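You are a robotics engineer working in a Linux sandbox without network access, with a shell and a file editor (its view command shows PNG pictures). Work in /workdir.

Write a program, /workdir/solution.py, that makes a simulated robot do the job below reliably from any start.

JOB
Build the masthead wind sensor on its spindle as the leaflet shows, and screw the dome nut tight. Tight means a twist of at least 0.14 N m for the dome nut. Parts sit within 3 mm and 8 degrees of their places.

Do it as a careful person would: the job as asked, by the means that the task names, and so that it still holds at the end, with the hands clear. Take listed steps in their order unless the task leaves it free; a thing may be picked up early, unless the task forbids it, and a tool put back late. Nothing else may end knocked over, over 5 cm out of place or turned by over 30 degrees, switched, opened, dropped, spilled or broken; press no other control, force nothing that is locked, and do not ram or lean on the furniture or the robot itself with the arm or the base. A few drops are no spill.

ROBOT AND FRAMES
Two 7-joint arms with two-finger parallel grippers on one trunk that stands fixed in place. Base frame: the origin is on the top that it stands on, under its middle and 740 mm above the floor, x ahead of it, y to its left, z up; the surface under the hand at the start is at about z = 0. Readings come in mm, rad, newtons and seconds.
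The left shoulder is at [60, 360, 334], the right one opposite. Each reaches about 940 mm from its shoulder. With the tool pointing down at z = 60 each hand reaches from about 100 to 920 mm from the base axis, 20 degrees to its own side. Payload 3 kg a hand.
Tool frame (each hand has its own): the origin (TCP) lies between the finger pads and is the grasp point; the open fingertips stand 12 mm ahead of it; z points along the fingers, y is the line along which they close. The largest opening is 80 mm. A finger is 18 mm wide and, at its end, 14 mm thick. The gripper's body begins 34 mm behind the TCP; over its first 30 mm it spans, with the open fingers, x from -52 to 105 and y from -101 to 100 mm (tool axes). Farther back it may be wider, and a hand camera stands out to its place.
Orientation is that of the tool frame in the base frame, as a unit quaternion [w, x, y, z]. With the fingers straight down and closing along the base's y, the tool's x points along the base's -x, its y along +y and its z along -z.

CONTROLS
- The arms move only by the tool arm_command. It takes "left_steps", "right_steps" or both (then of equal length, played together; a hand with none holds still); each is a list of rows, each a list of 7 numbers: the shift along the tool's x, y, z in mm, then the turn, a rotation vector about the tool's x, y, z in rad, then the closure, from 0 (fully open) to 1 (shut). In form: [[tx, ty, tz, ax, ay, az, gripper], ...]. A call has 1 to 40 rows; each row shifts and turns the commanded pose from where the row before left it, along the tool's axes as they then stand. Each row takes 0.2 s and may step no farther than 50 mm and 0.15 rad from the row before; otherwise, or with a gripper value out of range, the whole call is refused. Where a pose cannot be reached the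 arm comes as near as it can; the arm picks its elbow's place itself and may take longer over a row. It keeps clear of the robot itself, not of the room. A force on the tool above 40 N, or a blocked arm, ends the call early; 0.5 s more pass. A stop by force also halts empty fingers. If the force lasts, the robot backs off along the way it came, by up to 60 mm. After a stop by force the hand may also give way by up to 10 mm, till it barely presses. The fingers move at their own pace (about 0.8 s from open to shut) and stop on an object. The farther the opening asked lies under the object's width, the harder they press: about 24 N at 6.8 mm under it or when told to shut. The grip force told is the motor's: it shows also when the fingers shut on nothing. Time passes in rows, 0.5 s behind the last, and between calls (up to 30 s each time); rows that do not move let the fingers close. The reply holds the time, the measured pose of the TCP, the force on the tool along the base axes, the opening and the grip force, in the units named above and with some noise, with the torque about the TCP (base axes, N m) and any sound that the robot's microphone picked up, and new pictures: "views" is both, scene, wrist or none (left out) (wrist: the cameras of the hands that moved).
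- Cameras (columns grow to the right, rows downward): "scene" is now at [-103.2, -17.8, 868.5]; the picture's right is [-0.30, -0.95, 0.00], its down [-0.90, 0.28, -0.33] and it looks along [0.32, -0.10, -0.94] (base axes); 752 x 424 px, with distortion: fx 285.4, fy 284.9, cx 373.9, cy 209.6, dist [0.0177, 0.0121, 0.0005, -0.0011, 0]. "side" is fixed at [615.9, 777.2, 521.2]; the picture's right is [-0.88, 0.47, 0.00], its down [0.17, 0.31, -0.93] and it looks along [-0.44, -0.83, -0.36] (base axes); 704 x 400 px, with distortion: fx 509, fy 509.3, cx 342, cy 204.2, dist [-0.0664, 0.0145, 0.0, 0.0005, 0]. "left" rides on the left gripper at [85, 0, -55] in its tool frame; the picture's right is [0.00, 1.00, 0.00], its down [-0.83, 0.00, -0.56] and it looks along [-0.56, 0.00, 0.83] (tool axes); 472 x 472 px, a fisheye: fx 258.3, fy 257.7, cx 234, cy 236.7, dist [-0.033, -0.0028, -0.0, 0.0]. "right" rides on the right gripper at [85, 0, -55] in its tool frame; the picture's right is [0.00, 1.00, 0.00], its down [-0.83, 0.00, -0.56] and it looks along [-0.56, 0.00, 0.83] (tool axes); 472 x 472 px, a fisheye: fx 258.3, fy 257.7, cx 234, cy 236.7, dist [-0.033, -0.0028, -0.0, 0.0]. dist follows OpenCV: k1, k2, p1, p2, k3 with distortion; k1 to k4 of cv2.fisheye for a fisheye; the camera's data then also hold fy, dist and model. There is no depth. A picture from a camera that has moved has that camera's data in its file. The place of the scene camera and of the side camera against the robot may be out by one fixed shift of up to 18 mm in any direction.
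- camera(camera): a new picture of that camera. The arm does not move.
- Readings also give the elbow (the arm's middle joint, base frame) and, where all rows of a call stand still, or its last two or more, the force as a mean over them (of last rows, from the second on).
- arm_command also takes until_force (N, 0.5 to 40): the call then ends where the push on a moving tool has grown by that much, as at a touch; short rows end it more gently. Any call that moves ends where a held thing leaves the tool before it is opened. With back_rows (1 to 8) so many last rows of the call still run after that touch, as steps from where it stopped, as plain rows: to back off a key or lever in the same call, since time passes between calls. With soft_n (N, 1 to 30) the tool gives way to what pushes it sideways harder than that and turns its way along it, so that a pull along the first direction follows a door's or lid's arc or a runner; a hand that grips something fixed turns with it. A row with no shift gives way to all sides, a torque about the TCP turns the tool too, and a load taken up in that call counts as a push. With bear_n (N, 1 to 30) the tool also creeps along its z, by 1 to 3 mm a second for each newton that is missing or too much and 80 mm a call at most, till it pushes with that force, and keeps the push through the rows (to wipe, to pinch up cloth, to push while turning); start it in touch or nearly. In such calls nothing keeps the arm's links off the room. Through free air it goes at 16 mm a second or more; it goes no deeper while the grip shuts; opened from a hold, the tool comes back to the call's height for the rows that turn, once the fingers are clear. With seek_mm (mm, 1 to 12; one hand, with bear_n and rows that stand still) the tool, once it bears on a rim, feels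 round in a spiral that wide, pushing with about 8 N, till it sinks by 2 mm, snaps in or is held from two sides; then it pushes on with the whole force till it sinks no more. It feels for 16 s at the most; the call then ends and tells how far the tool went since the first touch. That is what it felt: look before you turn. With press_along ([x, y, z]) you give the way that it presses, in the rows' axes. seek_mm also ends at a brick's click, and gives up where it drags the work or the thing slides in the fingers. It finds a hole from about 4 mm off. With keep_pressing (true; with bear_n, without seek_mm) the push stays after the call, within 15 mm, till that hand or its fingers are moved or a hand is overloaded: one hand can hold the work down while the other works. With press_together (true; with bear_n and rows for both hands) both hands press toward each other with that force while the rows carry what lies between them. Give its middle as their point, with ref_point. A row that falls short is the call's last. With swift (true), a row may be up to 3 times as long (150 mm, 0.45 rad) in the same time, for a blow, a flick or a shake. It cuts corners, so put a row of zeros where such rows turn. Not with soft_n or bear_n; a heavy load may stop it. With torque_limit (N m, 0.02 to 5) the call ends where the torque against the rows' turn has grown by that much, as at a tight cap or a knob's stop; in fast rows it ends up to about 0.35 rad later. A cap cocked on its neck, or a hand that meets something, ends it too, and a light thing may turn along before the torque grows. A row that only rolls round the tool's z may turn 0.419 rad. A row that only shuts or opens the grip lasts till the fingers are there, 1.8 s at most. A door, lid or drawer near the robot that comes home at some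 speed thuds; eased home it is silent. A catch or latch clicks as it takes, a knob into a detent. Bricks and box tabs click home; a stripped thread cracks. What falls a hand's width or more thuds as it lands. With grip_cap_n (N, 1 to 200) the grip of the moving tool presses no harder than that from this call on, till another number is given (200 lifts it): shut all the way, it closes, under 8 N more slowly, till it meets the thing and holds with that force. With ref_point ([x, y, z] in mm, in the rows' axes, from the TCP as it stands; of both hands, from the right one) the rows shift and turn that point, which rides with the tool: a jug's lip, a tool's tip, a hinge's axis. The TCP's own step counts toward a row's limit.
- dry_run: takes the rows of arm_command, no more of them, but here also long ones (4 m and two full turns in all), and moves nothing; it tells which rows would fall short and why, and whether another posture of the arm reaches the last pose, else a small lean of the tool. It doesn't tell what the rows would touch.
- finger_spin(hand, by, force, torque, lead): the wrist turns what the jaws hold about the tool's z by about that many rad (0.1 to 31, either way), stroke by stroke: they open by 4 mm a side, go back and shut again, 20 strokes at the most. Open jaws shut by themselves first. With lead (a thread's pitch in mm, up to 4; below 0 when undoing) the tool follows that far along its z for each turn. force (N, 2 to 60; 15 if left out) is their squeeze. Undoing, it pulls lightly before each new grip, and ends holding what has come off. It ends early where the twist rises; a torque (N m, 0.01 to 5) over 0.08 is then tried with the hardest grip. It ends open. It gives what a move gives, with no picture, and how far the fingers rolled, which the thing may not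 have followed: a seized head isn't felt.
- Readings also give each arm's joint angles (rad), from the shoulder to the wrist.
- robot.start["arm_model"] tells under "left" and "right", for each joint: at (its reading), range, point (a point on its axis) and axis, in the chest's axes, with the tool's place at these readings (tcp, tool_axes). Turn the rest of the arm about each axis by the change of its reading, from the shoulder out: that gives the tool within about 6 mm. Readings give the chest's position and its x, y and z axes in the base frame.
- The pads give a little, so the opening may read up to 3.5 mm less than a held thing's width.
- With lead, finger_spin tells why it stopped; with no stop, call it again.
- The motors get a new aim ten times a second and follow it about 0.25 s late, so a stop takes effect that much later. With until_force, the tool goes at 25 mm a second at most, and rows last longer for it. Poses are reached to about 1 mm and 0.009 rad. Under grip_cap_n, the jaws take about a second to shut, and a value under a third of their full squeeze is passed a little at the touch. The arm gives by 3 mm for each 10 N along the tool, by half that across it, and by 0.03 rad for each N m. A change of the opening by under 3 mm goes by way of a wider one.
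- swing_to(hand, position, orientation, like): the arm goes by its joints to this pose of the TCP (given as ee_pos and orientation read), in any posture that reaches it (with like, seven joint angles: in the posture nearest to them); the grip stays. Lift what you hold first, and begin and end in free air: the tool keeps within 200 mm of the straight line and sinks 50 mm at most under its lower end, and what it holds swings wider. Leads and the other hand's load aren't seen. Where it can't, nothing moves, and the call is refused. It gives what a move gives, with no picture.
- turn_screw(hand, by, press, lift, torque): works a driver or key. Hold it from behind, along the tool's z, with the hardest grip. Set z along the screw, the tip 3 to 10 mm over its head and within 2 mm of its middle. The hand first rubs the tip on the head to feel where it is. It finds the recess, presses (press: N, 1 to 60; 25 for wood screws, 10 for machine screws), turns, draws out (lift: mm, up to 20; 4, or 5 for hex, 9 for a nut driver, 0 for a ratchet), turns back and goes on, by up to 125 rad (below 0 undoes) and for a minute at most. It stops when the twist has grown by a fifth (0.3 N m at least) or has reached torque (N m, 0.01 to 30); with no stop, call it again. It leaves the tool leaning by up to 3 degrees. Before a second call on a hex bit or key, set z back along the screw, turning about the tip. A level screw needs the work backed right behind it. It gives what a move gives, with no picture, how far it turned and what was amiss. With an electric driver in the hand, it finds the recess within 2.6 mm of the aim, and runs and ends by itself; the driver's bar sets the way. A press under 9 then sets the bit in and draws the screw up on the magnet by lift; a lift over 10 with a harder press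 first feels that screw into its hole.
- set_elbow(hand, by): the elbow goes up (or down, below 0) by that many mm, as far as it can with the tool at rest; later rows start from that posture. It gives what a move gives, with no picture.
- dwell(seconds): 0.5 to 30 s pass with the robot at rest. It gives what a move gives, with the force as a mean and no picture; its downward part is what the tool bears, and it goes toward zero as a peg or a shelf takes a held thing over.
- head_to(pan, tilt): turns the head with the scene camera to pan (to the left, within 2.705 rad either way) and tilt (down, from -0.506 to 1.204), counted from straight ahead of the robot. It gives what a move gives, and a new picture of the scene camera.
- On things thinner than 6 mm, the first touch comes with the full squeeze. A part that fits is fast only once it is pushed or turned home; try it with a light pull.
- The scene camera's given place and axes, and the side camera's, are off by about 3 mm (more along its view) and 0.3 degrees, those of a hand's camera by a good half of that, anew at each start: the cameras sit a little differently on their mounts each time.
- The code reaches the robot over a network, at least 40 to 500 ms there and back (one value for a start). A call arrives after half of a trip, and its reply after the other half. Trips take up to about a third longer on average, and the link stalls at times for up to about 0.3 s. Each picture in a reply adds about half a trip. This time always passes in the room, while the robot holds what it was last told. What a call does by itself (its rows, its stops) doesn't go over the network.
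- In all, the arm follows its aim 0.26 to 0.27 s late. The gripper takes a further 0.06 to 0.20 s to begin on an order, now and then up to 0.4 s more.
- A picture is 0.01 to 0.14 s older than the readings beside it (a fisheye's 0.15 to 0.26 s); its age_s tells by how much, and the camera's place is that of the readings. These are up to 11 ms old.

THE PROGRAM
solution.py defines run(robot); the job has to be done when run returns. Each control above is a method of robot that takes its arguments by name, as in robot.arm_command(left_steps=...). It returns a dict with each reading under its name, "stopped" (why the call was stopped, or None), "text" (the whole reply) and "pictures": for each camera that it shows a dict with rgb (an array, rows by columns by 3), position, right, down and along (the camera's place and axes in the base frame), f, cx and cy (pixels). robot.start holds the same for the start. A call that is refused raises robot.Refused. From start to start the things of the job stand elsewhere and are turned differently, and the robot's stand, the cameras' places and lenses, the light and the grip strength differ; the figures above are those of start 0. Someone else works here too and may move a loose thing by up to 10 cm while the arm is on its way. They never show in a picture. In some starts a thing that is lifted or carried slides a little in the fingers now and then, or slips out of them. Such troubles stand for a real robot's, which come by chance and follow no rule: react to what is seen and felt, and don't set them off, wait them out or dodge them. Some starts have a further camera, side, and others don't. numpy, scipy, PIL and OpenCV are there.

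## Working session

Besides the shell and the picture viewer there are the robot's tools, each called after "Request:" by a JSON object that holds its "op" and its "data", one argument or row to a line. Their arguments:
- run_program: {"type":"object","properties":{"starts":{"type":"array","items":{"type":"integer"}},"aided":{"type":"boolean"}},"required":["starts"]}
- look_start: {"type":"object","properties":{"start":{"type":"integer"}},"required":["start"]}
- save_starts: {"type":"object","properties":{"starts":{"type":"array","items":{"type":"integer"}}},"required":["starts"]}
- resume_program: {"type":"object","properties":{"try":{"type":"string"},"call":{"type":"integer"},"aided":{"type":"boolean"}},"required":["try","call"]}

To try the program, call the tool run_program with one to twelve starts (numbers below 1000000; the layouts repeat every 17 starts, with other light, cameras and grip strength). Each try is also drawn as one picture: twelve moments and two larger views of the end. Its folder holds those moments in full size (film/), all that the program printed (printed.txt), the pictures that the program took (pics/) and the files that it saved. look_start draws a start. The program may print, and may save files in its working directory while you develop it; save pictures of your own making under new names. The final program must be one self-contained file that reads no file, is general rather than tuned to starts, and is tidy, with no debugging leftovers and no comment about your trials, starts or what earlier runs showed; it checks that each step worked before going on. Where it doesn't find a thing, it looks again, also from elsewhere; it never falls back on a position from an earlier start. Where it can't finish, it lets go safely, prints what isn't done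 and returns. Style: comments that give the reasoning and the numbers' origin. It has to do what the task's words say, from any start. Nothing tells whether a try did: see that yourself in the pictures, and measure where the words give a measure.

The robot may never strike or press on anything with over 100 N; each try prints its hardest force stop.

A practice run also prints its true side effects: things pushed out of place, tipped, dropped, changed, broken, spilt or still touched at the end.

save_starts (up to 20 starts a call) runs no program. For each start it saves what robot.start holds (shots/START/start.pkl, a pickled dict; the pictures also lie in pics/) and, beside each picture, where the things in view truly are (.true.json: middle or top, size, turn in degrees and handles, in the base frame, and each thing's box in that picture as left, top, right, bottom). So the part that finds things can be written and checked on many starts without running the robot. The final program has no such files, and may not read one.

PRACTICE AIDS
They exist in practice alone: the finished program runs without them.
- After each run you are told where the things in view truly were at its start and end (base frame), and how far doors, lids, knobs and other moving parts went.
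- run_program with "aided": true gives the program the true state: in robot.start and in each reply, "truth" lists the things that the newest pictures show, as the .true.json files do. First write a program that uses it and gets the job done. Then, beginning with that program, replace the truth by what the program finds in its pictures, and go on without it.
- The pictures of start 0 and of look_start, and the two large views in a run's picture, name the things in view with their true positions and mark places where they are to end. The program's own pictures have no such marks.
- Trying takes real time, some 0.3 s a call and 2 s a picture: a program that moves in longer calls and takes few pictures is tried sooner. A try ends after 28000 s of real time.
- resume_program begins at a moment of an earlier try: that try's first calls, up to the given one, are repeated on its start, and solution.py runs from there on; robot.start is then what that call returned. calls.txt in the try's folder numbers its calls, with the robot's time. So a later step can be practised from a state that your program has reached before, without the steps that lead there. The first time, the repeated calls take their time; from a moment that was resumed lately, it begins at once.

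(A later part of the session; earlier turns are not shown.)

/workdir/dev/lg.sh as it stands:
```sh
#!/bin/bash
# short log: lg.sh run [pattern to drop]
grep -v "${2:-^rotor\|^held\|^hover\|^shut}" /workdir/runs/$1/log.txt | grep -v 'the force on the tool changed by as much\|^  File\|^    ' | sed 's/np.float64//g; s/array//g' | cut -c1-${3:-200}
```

Request:
{"op": "run_program", "data": {
  "starts": [55,64,65,66,51,57,56,63],
  "aided": true
}}

```text
start 55: the program ran to its end; ended at 454 s after 173 calls; force stops 0; side effects: none; picture: runs/029_start55/film.png
truly, at the start (base frame, mm): vane hub middle [354.0, -150.0, 15.0], turned 98.0 degrees; spacer collar middle [245.0, 153.0, 8.0], turned 141.0 degrees; cup hub middle [137.0, -2.0, 15.0], turned 146.0 degrees; tail fin middle [268.0, 322.0, 34.0], turned 0.0 degrees; nose weight middle [228.0, 35.0, 12.0], turned 34.0 degrees; cup arm middle [344.0, 193.0, 7.0], turned 124.0 degrees; cup arm middle [221.0, -264.0, 7.0], turned 114.0 degrees; cup arm middle [310.0, -92.0, 7.0], turned 98.0 degrees; dome nut middle [374.0, -9.0, 11.0], turned -88.0 degrees; leaflet middle [561.0, -94.0, 133.0], turned -95.0 degrees
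truly, at the end (base frame, mm): vane hub middle [270.0, 30.0, 77.0], turned 90.0 degrees; spacer collar middle [439.0, 238.0, 8.0], turned 152.0 degrees; cup hub middle [561.0, 271.0, 15.0], turned -120.0 degrees; tail fin middle [268.0, 322.0, 34.0], turned 0.0 degrees; nose weight middle [228.0, 35.0, 12.0], turned 34.0 degrees; cup arm middle [344.0, 193.0, 7.0], turned 124.0 degrees; cup arm middle [221.0, -264.0, 7.0], turned 114.0 degrees; cup arm middle [310.0, -92.0, 7.0], turned 98.0 degrees; dome nut middle [374.0, -9.0, 11.0], turned -88.0 degrees
calls 173 clock 454.3 loose ['nose weight', 'tail fin', 'spacer collar', 'cup hub', 'cup arm 1', 'cup arm 2', 'cup arm 3', 'dome nut'] twist None ns/029_start55

start 64: the simulator could not run this start; take another

start 65: the program ran to its end; ended at 794 s after 296 calls; force stops 0; side effects: none; picture: runs/029_start65/film.png
truly, at the start (base frame, mm): vane hub middle [398.0, 318.0, 15.0], turned 174.0 degrees; spacer collar middle [155.0, 138.0, 8.0], turned -129.0 degrees; cup hub middle [157.0, 241.0, 15.0], turned 42.0 degrees; tail fin middle [268.0, 422.0, 34.0], turned 0.0 degrees; nose weight middle [311.0, 112.0, 10.0], turned 136.0 degrees; cup arm middle [329.0, 16.0, 7.0], turned 46.0 degrees; cup arm middle [186.0, -252.0, 7.0], turned -60.0 degrees; cup arm middle [416.0, 81.0, 7.0], turned 94.0 degrees; dome nut middle [196.0, -7.0, 11.0], turned -57.0 degrees; leaflet middle [549.0, 84.0, 133.0], turned -88.0 degrees
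truly, at the end (base frame, mm): vane hub middle [270.0, 130.0, 77.0], turned 71.0 degrees; spacer collar middle [155.0, 138.0, 8.0], turned -129.0 degrees; cup hub middle [157.0, 241.0, 15.0], turned 42.0 degrees; tail fin middle [268.0, 422.0, 34.0], turned 0.0 degrees; nose weight middle [370.0, -191.0, 6.0], turned -132.0 degrees; cup arm middle [329.0, 16.0, 7.0], turned 46.0 degrees; cup arm middle [186.0, -252.0, 7.0], turned -60.0 degrees; cup arm middle [351.0, -90.0, 7.0], turned 0.0 degrees; dome nut middle [196.0, -7.0, 11.0], turned -57.0 degrees
calls 296 clock 794.0 loose ['nose weight', 'tail fin', 'spacer collar', 'cup hub', 'cup arm 1', 'cup arm 2', 'cup arm 3', 'dome nut'] twist None ns/029_start65

start 66: the program ran to its end; ended at 842 s after 401 calls; force stops 15, the hardest at 56 N; side effects: wind nut is still touched; picture: runs/029_start66/film.png
truly, at the start (base frame, mm): vane hub middle [206.0, 216.0, 15.0], turned 62.0 degrees; spacer collar middle [196.0, 386.0, 8.0], turned -169.0 degrees; cup hub middle [452.0, -120.0, 15.0], turned 106.0 degrees; tail fin middle [318.0, 372.0, 34.0], turned 0.0 degrees; nose weight middle [328.0, 210.0, 7.0], turned -1.0 degrees; cup arm middle [385.0, -141.0, 7.0], turned 149.0 degrees; cup arm middle [305.0, -309.0, 7.0], turned 95.0 degrees; cup arm middle [343.0, -83.0, 7.0], turned -91.0 degrees; dome nut middle [268.0, -32.0, 11.0], turned 135.0 degrees; leaflet middle [621.0, 32.0, 133.0], turned -93.0 degrees
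truly, at the end (base frame, mm): vane hub middle [320.0, 80.0, 77.0], turned 93.0 degrees; spacer collar middle [320.0, 80.0, 99.0], turned -88.0 degrees; cup hub middle [320.0, 80.0, 122.0], turned 175.0 degrees; tail fin middle [316.0, 152.0, 88.0], turned 93.0 degrees; nose weight middle [322.0, 42.0, 80.0], turned -87.0 degrees; cup arm middle [278.0, 89.0, 130.0], turned 175.0 degrees; cup arm middle [333.0, 39.0, 130.0], turned -65.0 degrees; cup arm middle [349.0, 111.0, 130.0], turned 55.0 degrees; dome nut middle [320.0, 80.0, 155.0], turned 159.0 degrees; leaflet middle [621.0, 32.0, 133.0], turned -93.0 degrees
calls 401 clock 842.3 loose ['dome nut'] twist None ns/029_start66

start 51: the simulator could not run this start; take another

start 57: the simulator could not run this start; take another

start 56: the simulator could not run this start; take another

start 63: the simulator could not run this start; take another
```

```bash
cd /workdir; ls runs | tail -9; for s in 64 51 57 56 63; do echo == $s; ls runs/029_start$s 2>/dev/null | head -5; tail -3 runs/029_start$s/log.txt 2>/dev/null | cut -c1-200; done; free -m; dmesg 2>/dev/null | tail -5; dev/lg.sh 029_start55
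```

```text
028_start42
029_start51
029_start55
029_start56
029_start57
029_start63
029_start64
029_start65
029_start66
== 64
ck_noseweight.pkl
ck_prepared.pkl
ck_survey.pkl
ck_vanehub.pkl
log.txt
plan tail fin left 2.7 left 0.7
hover tail fin left d=[ 0.78 -0.22 -0.  ] r=[ 0.1  0.2 -0.3] 0.89
shut left tail fin 6.9 8.0 0
== 51
ck_cuparm1.pkl
ck_cuparm2.pkl
ck_cuphub.pkl
ck_noseweight.pkl
ck_prepared.pkl
placed cup arm 3 d=[-0.33  0.15  5.64] r=[9.9 4.  0.4] 0.83
placed cup arm 1 d=[ 0.57 -0.12 -0.21] r=[-3.6  1.8  1.1] 0.74
placed cup arm 2 d=[-0.19 -0.3  -0.42] r=[-0.9 -3.9  0.2] 0.77
== 57
ck_cuparm1.pkl
ck_cuparm2.pkl
ck_cuparm3.pkl
ck_cuphub.pkl
ck_noseweight.pkl
== checkpoint nut_on at call 376 clock 813.9
[379] spin left t 839.1 [320.7  80.3 164.3] F [-0.4  0.   0.8] Tq [0.0, -0.01, -0.01] open 53.8 0.1 
6.301 [{'centre': [320.0, 80.0, 153.0], 'yaw': 84.0, 'tilt': 0}] [{'centre': [320.0, 80.0, 122.0], 'yaw': 61.0, 'tilt': 0}] [{'centre': [320.0, 80.0, 77.0], 'yaw': -94.0, 'tilt': 0}]
== 56
ck_cuparm1.pkl
ck_cuparm2.pkl
ck_cuparm3.pkl
ck_cuphub.pkl
ck_noseweight.pkl
placed cup arm 2 d=[-0.6   0.05 -0.82] r=[1.6 1.4 1.1] 0.68
== checkpoint cuparm3 at call 409 clock 854.8
plan dome nut left 0.7 left 0.1
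== 63
ck_cuparm1.pkl
ck_cuphub.pkl
ck_noseweight.pkl
ck_prepared.pkl
ck_spacercollar.pkl
held cup arm 2 2 d=[ 0.19  0.   -0.61] r=[ 0.   0.1 -0. ] 0.7
rotor vane hub d=[-0.02  0.3   0.1 ] r=[ 0.2  0.  -0.2] 89.7 0.8
rotor cup hub d=[-0.37  0.41  0.44] r=[ 0.1  0.  -0. ] -61.4 0.72
               total        used        free      shared  buff/cache   available
Mem:            3987         364        3262          13         588        3622
Swap:              0           0           0
search vane hub [ 355. -151.] 1.27; nose weight [226.  37.] 0.83; tail fin [267. 322.] 1.24; spacer collar [244. 153.] 1.41; cup hub [136.  -2.] 1.18; cup arm 1 [343. 193.] 1.20; cup arm 2 [311. -91.]
cal right 4 0.79 [269.95  30.1 ] [ 0.16 -1.23  4.49] [ 0.01  0.09 -0.08]
cal left 4 0.83 [269.98  30.06] [ 0.57  0.85 -1.45] [-0.03 -0.    0.07]
== checkpoint survey at call 73 clock 151.2
== checkpoint prepared at call 129 clock 284.6
plan vane hub right 0.2 right 1.1
down vane hub d=[-0.15  0.09  0.57] r=[-0.1 -0.1  0.2] [ 0.8 -2.1  7.5]
placed vane hub d=[-0.48  0.29  0.43] r=[0.4 1.1 0.2] 0.59
== checkpoint vanehub at call 153 clock 357.3
Setback: no hand gets at the nose weight.
Setback: no hand gets at the nose weight.
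Setback: no hand gets at the nose weight.
Setback: no hand gets at the nose weight.
Setback: no hand gets at the nose weight.
Setback: no hand gets at the nose weight.
Setback: no hand gets at the nose weight.
Setback: no hand gets at the nose weight.
Setback: no hand gets at the nose weight.
Not done: mounting the nose weight, mounting the tail fin, mounting the spacer collar, mounting the cup hub, mounting the cup arm 1, mounting the cup arm 2, mounting the cup arm 3, mounting the dome n
== checkpoint end at call 173 clock 454.3
truth [('vane hub', [270.0, 30.0, 77.0], 90.0, 0), ('spacer collar', [439.0, 238.0, 8.0], 152.0, 0), ('cup hub', [561.0, 271.0, 15.0], -120.0, 0), ('tail fin', [268.0, 322.0, 34.0], 0.0, 2), ('nose we
```

```bash
cd /workdir && dev/lg.sh 029_start65 'zzz' 220; echo; dev/lg.sh 029_start66 '^rotor\|^hover\|^shut' 220
```

```text
search vane hub [398. 319.] 1.27; nose weight [311. 113.] 0.99; tail fin [268. 422.] 1.28; spacer collar [156. 138.] 1.45; cup hub [158. 241.] 1.32; cup arm 1 [416.  82.] 1.09; cup arm 2 [329.  16.] 1.08; cup arm 3 [ 183
cal left 4 0.81 [269.97 129.89] [-1.07 -0.66 -1.26] [-0.07  0.03  0.  ]
cal right 4 0.82 [270.02 129.91] [0.14 0.96 0.73] [-0.2   0.14 -0.18]
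== checkpoint survey at call 79 clock 163.4
hover cup arm 1 left d=[ 0.97 -0.34 -0.77] r=[0.9 2.  1.5] 0.6
shut left cup arm 1 65.1 67.99427841234808 0
== checkpoint prepared at call 128 clock 312.6
plan vane hub left 0.5 left 0.9
hover vane hub left d=[0.2  0.39 0.17] r=[ 0.1  0.2 -0.4] 0.81
shut left vane hub 41.8 43.0 0
held vane hub 2 d=[-4.   -0.44  1.1 ] r=[ 1.5 -1.6 -0.3] 0.68
down vane hub d=[0.31 0.14 0.72] r=[ 0.1 -0.   0.1] [0.1 0.  0.9]
placed vane hub d=[ 0.64 -0.73  0.16] r=[-2.1 -2.2  0.7] 0.73
== checkpoint vanehub at call 155 clock 385.1
hover nose weight right d=[-0.28  0.02  0.06] r=[-0.1 -0.2 -0.1] 0.82
shut right nose weight 7.6 8.0 -25
plan nose weight right 1.0 right 1.5
hover nose weight right d=[-0.07 -0.05 -0.01] r=[ 0.5  0.4 -0.2] 0.63
shut right nose weight 7.4 8.0 0
Setback: the nose weight slipped out of the fingers.
hover cup arm 1 right d=[-0.36  0.05 -0.25] r=[ 0.2  0.2 -0.1] 0.65
shut right cup arm 1 37.3 38.0 0
hover cup arm 1 right d=[-0.19  0.54 -0.46] r=[-0.5 -0.4  0.3] 0.65
shut right cup arm 1 37.3 38.0 0
hover cup arm 1 right d=[-0.49  0.24  0.05] r=[-0.4  0.1  0.5] 0.67
shut right cup arm 1 37.4 38.0 0
hover cup arm 1 right d=[-0.47  0.37 -0.1 ] r=[-0.7 -0.3 -0.1] 0.66
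shut right cup arm 1 37.2 38.0 0
hover cup arm 1 right d=[ 0.18 -0.21  0.18] r=[-0.1  0.3  0.2] 0.66
shut right cup arm 1 37.1 38.0 0
hover cup arm 1 right d=[-0.09  0.81  0.09] r=[-0.4  0.1  0.8] 0.69
shut right cup arm 1 37.1 38.0 0
hover cup arm 1 right d=[-0.39  0.73 -0.05] r=[-0.4 -0.1  0.3] 0.66
shut right cup arm 1 37.5 38.0 0
hover cup arm 1 right d=[-0.38  0.36  0.3 ] r=[-0.5  0.3  0.1] 0.66
shut right cup arm 1 37.2 38.0 0
Not done: mounting the nose weight, mounting the tail fin, mounting the spacer collar, mounting the cup hub, mounting the cup arm 1, mounting the cup arm 2, mounting the cup arm 3, mounting the dome nut, tightening the d
== checkpoint end at call 296 clock 794.0
truth [('vane hub', [270.0, 130.0, 77.0], 71.0, 0), ('spacer collar', [155.0, 138.0, 8.0], -129.0, 0), ('cup hub', [157.0, 241.0, 15.0], 42.0, 0), ('tail fin', [268.0, 422.0, 34.0], 0.0, 2), ('nose weight', [370.0, -191.

search vane hub [206. 214.] 1.31; nose weight [329. 208.] 1.02; tail fin [319. 370.] 1.29; spacer collar [197. 384.] 1.44; cup hub [ 451. -121.] 1.22; cup arm 1 [ 303. -309.] 1.11; cup arm 2 [ 384. -141.] 1.06; cup arm 3
cal right 4 0.85 [319.97  79.85] [-0.47  1.01  0.22] [-0.08 -0.   -0.12]
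cal left 4 0.84 [319.87  79.92] [ 1.   -1.61  0.68] [-0.05  0.27 -0.01]
== checkpoint survey at call 72 clock 142.7
== checkpoint prepared at call 72 clock 142.7
plan vane hub left 0.9 left 1.2
held vane hub 2 d=[-0.1   0.77  0.41] r=[0.2 1.  0.2] 0.72
down vane hub d=[0.31 0.4  0.31] r=[ 0.1 -0.2  0.1] [0.4 0.4 1.1]
placed vane hub d=[ 0.39 -0.47  0.24] r=[-1.7 -0.3 -0.2] 0.72
== checkpoint vanehub at call 96 clock 237.7
plan nose weight left 1.1 left 0.6
held nose weight 2 d=[-1.19  0.   -0.09] r=[-0.  -1.8  0. ] 0.6
down nose weight d=[ 0.91 -0.61 -0.87] r=[-0.2 -0.2  0.2] [-0.2 -1.1  0.2]
placed nose weight d=[-0.18  1.12 -1.23] r=[ 1.6 -3.2 -1.2] 0.8
== checkpoint noseweight at call 121 clock 283.1
plan tail fin left 3.0 left 1.8
REFUSED left 3 [ 1.    0.48 -1.28  2.77 -2.1  -0.53  1.89] [ 0.55  0.03 -0.46  2.78 -1.08 -0.    1.82] [-0.69 -0.25  0.04  2.3   0.01  1.1  -0.01]
held tail fin 2 d=[-0.79 -0.01  1.5 ] r=[ 0.  -0.7 -0. ] 0.77
down tail fin d=[-0.15 -0.45  0.23] r=[ 0.   0.  -0.1] [0.  0.9 0.6]
placed tail fin d=[ 0.16  0.05 -0.43] r=[-3.5  0.8  0. ] 0.84
placed nose weight d=[-1.21 -0.7   0.2 ] r=[4.5 4.4 0.5] 0.78
== checkpoint tailfin at call 151 clock 340.0
plan spacer collar right 0.7 right 1.3
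held spacer collar 2 d=[0.04 0.03 0.44] r=[-1.3  3.6 -1.2] 0.73
down spacer collar d=[-0.31  0.72  0.16] r=[ 0.  -0.   0.1] [-1.2  1.6  6. ]
placed spacer collar d=[ 0.18  0.46 -1.03] r=[-1.1 -3.3  0.1] 0.8
== checkpoint spacercollar at call 200 clock 439.5
plan cup hub right 0.4 right 1.0
held cup hub 2 d=[-0.47  0.24 -0.37] r=[ 0.  -0.3 -0.1] 0.71
down cup hub d=[0.6  0.35 0.73] r=[-0.  -0.2 -0.2] [-0.2  0.8  1.2]
placed cup hub d=[ 0.21 -0.01  0.05] r=[ 0.1  0.6 -0.1] 0.67
== checkpoint cuphub at call 226 clock 488.5
plan cup arm 1 right 2.0 left 0.3
held cup arm 1 2 d=[ 0.09 -1.06 -0.7 ] r=[ 2.7  0.6 -0.4] 0.76
held cup arm 1 2 d=[ 0.26 -0.   -0.68] r=[-0.   0.7  0. ] 0.76
down cup arm 1 d=[ 0.07  0.49 12.42] r=[ 0.3  0.4 -0. ] [-1.9  3.9  1.1]
   [265] arm_command stopped: stopped in row 4 (left hand): it sank and bears again, or is held from two sides; the commanded pose is now the measured one
sought cup arm 1 d=[-2.03  0.65  0.8 ] r=[-0.6 -0.5 -0.7] [1.4 0.  0.6]
placed cup arm 1 d=[ 0.28  0.19 -0.34] r=[3.2 1.4 0.4] 0.82
== checkpoint cuparm1 at call 270 clock 584.0
plan cup arm 2 right 0.7 left 0.5
held cup arm 2 2 d=[-0.66 -0.76 -0.06] r=[ 0.1 -0.2  1.3] 0.75
held cup arm 2 2 d=[ 0.79 -0.    0.06] r=[-0.   1.2 -0. ] 0.66
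down cup arm 2 d=[-0.14  0.24 -0.48] r=[-0.1  0.2  0.1] [-0.3 -1.   1. ]
placed cup arm 2 d=[ 0.27 -0.16 -0.66] r=[-2.  -2.7  0.8] 0.7
placed cup arm 1 d=[ 0.53  0.74 -0.43] r=[ 3.8 -1.3  0.6] 0.75
== checkpoint cuparm2 at call 315 clock 671.6
plan cup arm 3 right 1.1 left 0.8
REFUSED right 3 [-0.74 -0.52  1.62  2.67  0.94  0.71 -1.46] [-0.31  0.11  0.89  2.51  1.54  0.91 -0.54] [-0.67 -0.25  0.02  2.3   0.01  1.1  -0.  ]
held cup arm 3 2 d=[-0.11  0.4  -0.58] r=[-0.8  0.1  0.1] 0.71
held cup arm 3 2 d=[-0.6  -0.   -0.01] r=[-0.   3.7 -0. ] 0.75
down cup arm 3 d=[ 0.73 -0.2  -0.81] r=[-0.2 -0.   0.2] [-0.9  0.2  0.9]
placed cup arm 3 d=[ 0.77  0.73 -1.2 ] r=[-1.7  2.9  0.9] 0.84
placed cup arm 1 d=[ 0.54  0.17 -0.5 ] r=[4.4 1.  1.6] 0.78
placed cup arm 2 d=[-0.1   0.45 -0.3 ] r=[-1.  -4.   0.5] 0.72
== checkpoint cuparm3 at call 361 clock 756.8
plan dome nut left 0.3 left 0.3
REFUSED right 3 [-0.71  0.61  0.96  2.33  1.08  1.41  0.58] [-0.65 -0.25  0.    2.3   0.    1.1   0.  ] [-0.38 -0.85  1.33  2.69  0.75  0.94  1.24]
held dome nut 2 d=[-0.88 -0.27 -0.01] r=[ 0.1 -0.6  0.2] 0.57
down dome nut d=[ 0.13  0.35 -0.8 ] r=[-0.  -0.  -0.2] [-0.7  0.3  0.3]
== checkpoint nut_on at call 383 clock 808.3
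   [384] swing_to stopped: stopped (left hand): the force on the tool passed its limit at 40 N (the readings are from after the stop); the commanded pose is now the measured one
Setback: stopped (left hand): the force on the tool passed its limit at 40 N (the readings are from after the stop); the commanded pose is now the measured one.
   [385] arm_command stopped: stopped in row 3 (left hand): the force on the tool passed its limit at 56 N (the readings are from after the stop); the commanded pose is now the measured one
   [389] swing_to stopped: stopped (left hand): the force on the tool passed its limit at 42 N (the readings are from after the stop); the commanded pose is now the measured one
Setback: stopped (left hand): the force on the tool passed its limit at 42 N (the readings are from after the stop); the commanded pose is now the measured one.
   [390] swing_to stopped: stopped (left hand): the force on the tool passed its limit at 45 N (the readings are from after the stop); the commanded pose is now the measured one
Setback: stopped (left hand): the force on the tool passed its limit at 45 N (the readings are from after the stop); the commanded pose is now the measured one.
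   [391] swing_to stopped: stopped (left hand): the force on the tool passed its limit at 40 N (the readings are from after the stop); the commanded pose is now the measured one
Setback: stopped (left hand): the force on the tool passed its limit at 40 N (the readings are from after the stop); the commanded pose is now the measured one.
   [392] swing_to stopped: stopped (left hand): the force on the tool passed its limit at 46 N (the readings are from after the stop); the commanded pose is now the measured one
Setback: stopped (left hand): the force on the tool passed its limit at 46 N (the readings are from after the stop); the commanded pose is now the measured one.
   [393] swing_to stopped: stopped (left hand): the force on the tool passed its limit at 40 N (the readings are from after the stop); the commanded pose is now the measured one
Setback: stopped (left hand): the force on the tool passed its limit at 40 N (the readings are from after the stop); the commanded pose is now the measured one.
   [394] swing_to stopped: stopped (left hand): the force on the tool passed its limit at 42 N (the readings are from after the stop); the commanded pose is now the measured one
Setback: stopped (left hand): the force on the tool passed its limit at 42 N (the readings are from after the stop); the commanded pose is now the measured one.
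   [395] swing_to stopped: stopped (left hand): the force on the tool passed its limit at 40 N (the readings are from after the stop); the commanded pose is now the measured one
Setback: stopped (left hand): the force on the tool passed its limit at 40 N (the readings are from after the stop); the commanded pose is now the measured one.
   [396] swing_to stopped: stopped (left hand): the force on the tool passed its limit at 42 N (the readings are from after the stop); the commanded pose is now the measured one
Setback: stopped (left hand): the force on the tool passed its limit at 42 N (the readings are from after the stop); the commanded pose is now the measured one.
   [397] swing_to stopped: stopped (left hand): the force on the tool passed its limit at 43 N (the readings are from after the stop); the commanded pose is now the measured one
Setback: stopped (left hand): the force on the tool passed its limit at 43 N (the readings are from after the stop); the commanded pose is now the measured one.
   [398] swing_to stopped: stopped (left hand): the force on the tool passed its limit at 49 N (the readings are from after the stop); the commanded pose is now the measured one
Setback: stopped (left hand): the force on the tool passed its limit at 49 N (the readings are from after the stop); the commanded pose is now the measured one.
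   [399] swing_to stopped: stopped (left hand): the force on the tool passed its limit at 42 N (the readings are from after the stop); the commanded pose is now the measured one
Setback: stopped (left hand): the force on the tool passed its limit at 42 N (the readings are from after the stop); the commanded pose is now the measured one.
   [400] swing_to stopped: stopped (left hand): the force on the tool passed its limit at 49 N (the readings are from after the stop); the commanded pose is now the measured one
Setback: stopped (left hand): the force on the tool passed its limit at 49 N (the readings are from after the stop); the commanded pose is now the measured one.
   [401] swing_to stopped: stopped (left hand): the force on the tool passed its limit at 55 N (the readings are from after the stop); the commanded pose is now the measured one
Setback: stopped (left hand): the force on the tool passed its limit at 55 N (the readings are from after the stop); the commanded pose is now the measured one.
Not done: mounting the dome nut, tightening the dome nut, taking the hands away
== checkpoint end at call 401 clock 842.3
truth [('vane hub', [320.0, 80.0, 77.0], 93.0, 0), ('spacer collar', [320.0, 80.0, 99.0], -88.0, 0), ('cup hub', [320.0, 80.0, 122.0], 175.0, 0), ('tail fin', [316.0, 152.0, 88.0], 93.0, 4), ('nose weight', [322.0, 42.0,
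```

```bash
cd /workdir; ls; wc -l src/*.py; ls runs | tail -12; free -m
```

```text
build.py
dev
exp
pics
runs
shots
solution.py
src
start0
v
   104 src/a_geom.py
   172 src/b_shapes.py
   262 src/c_sight.py
   373 src/d_arm.py
   241 src/e_look.py
   231 src/f_hands.py
   153 src/g_carry.py
   426 src/h_job.py
  1962 total
025_start42
026_start40
027_start42
028_start42
029_start51
029_start55
029_start56
029_start57
029_start63
029_start64
029_start65
029_start66
               total        used        free      shared  buff/cache   available
Mem:            3987         362        3281          13         571        3624
Swap:              0           0           0
```

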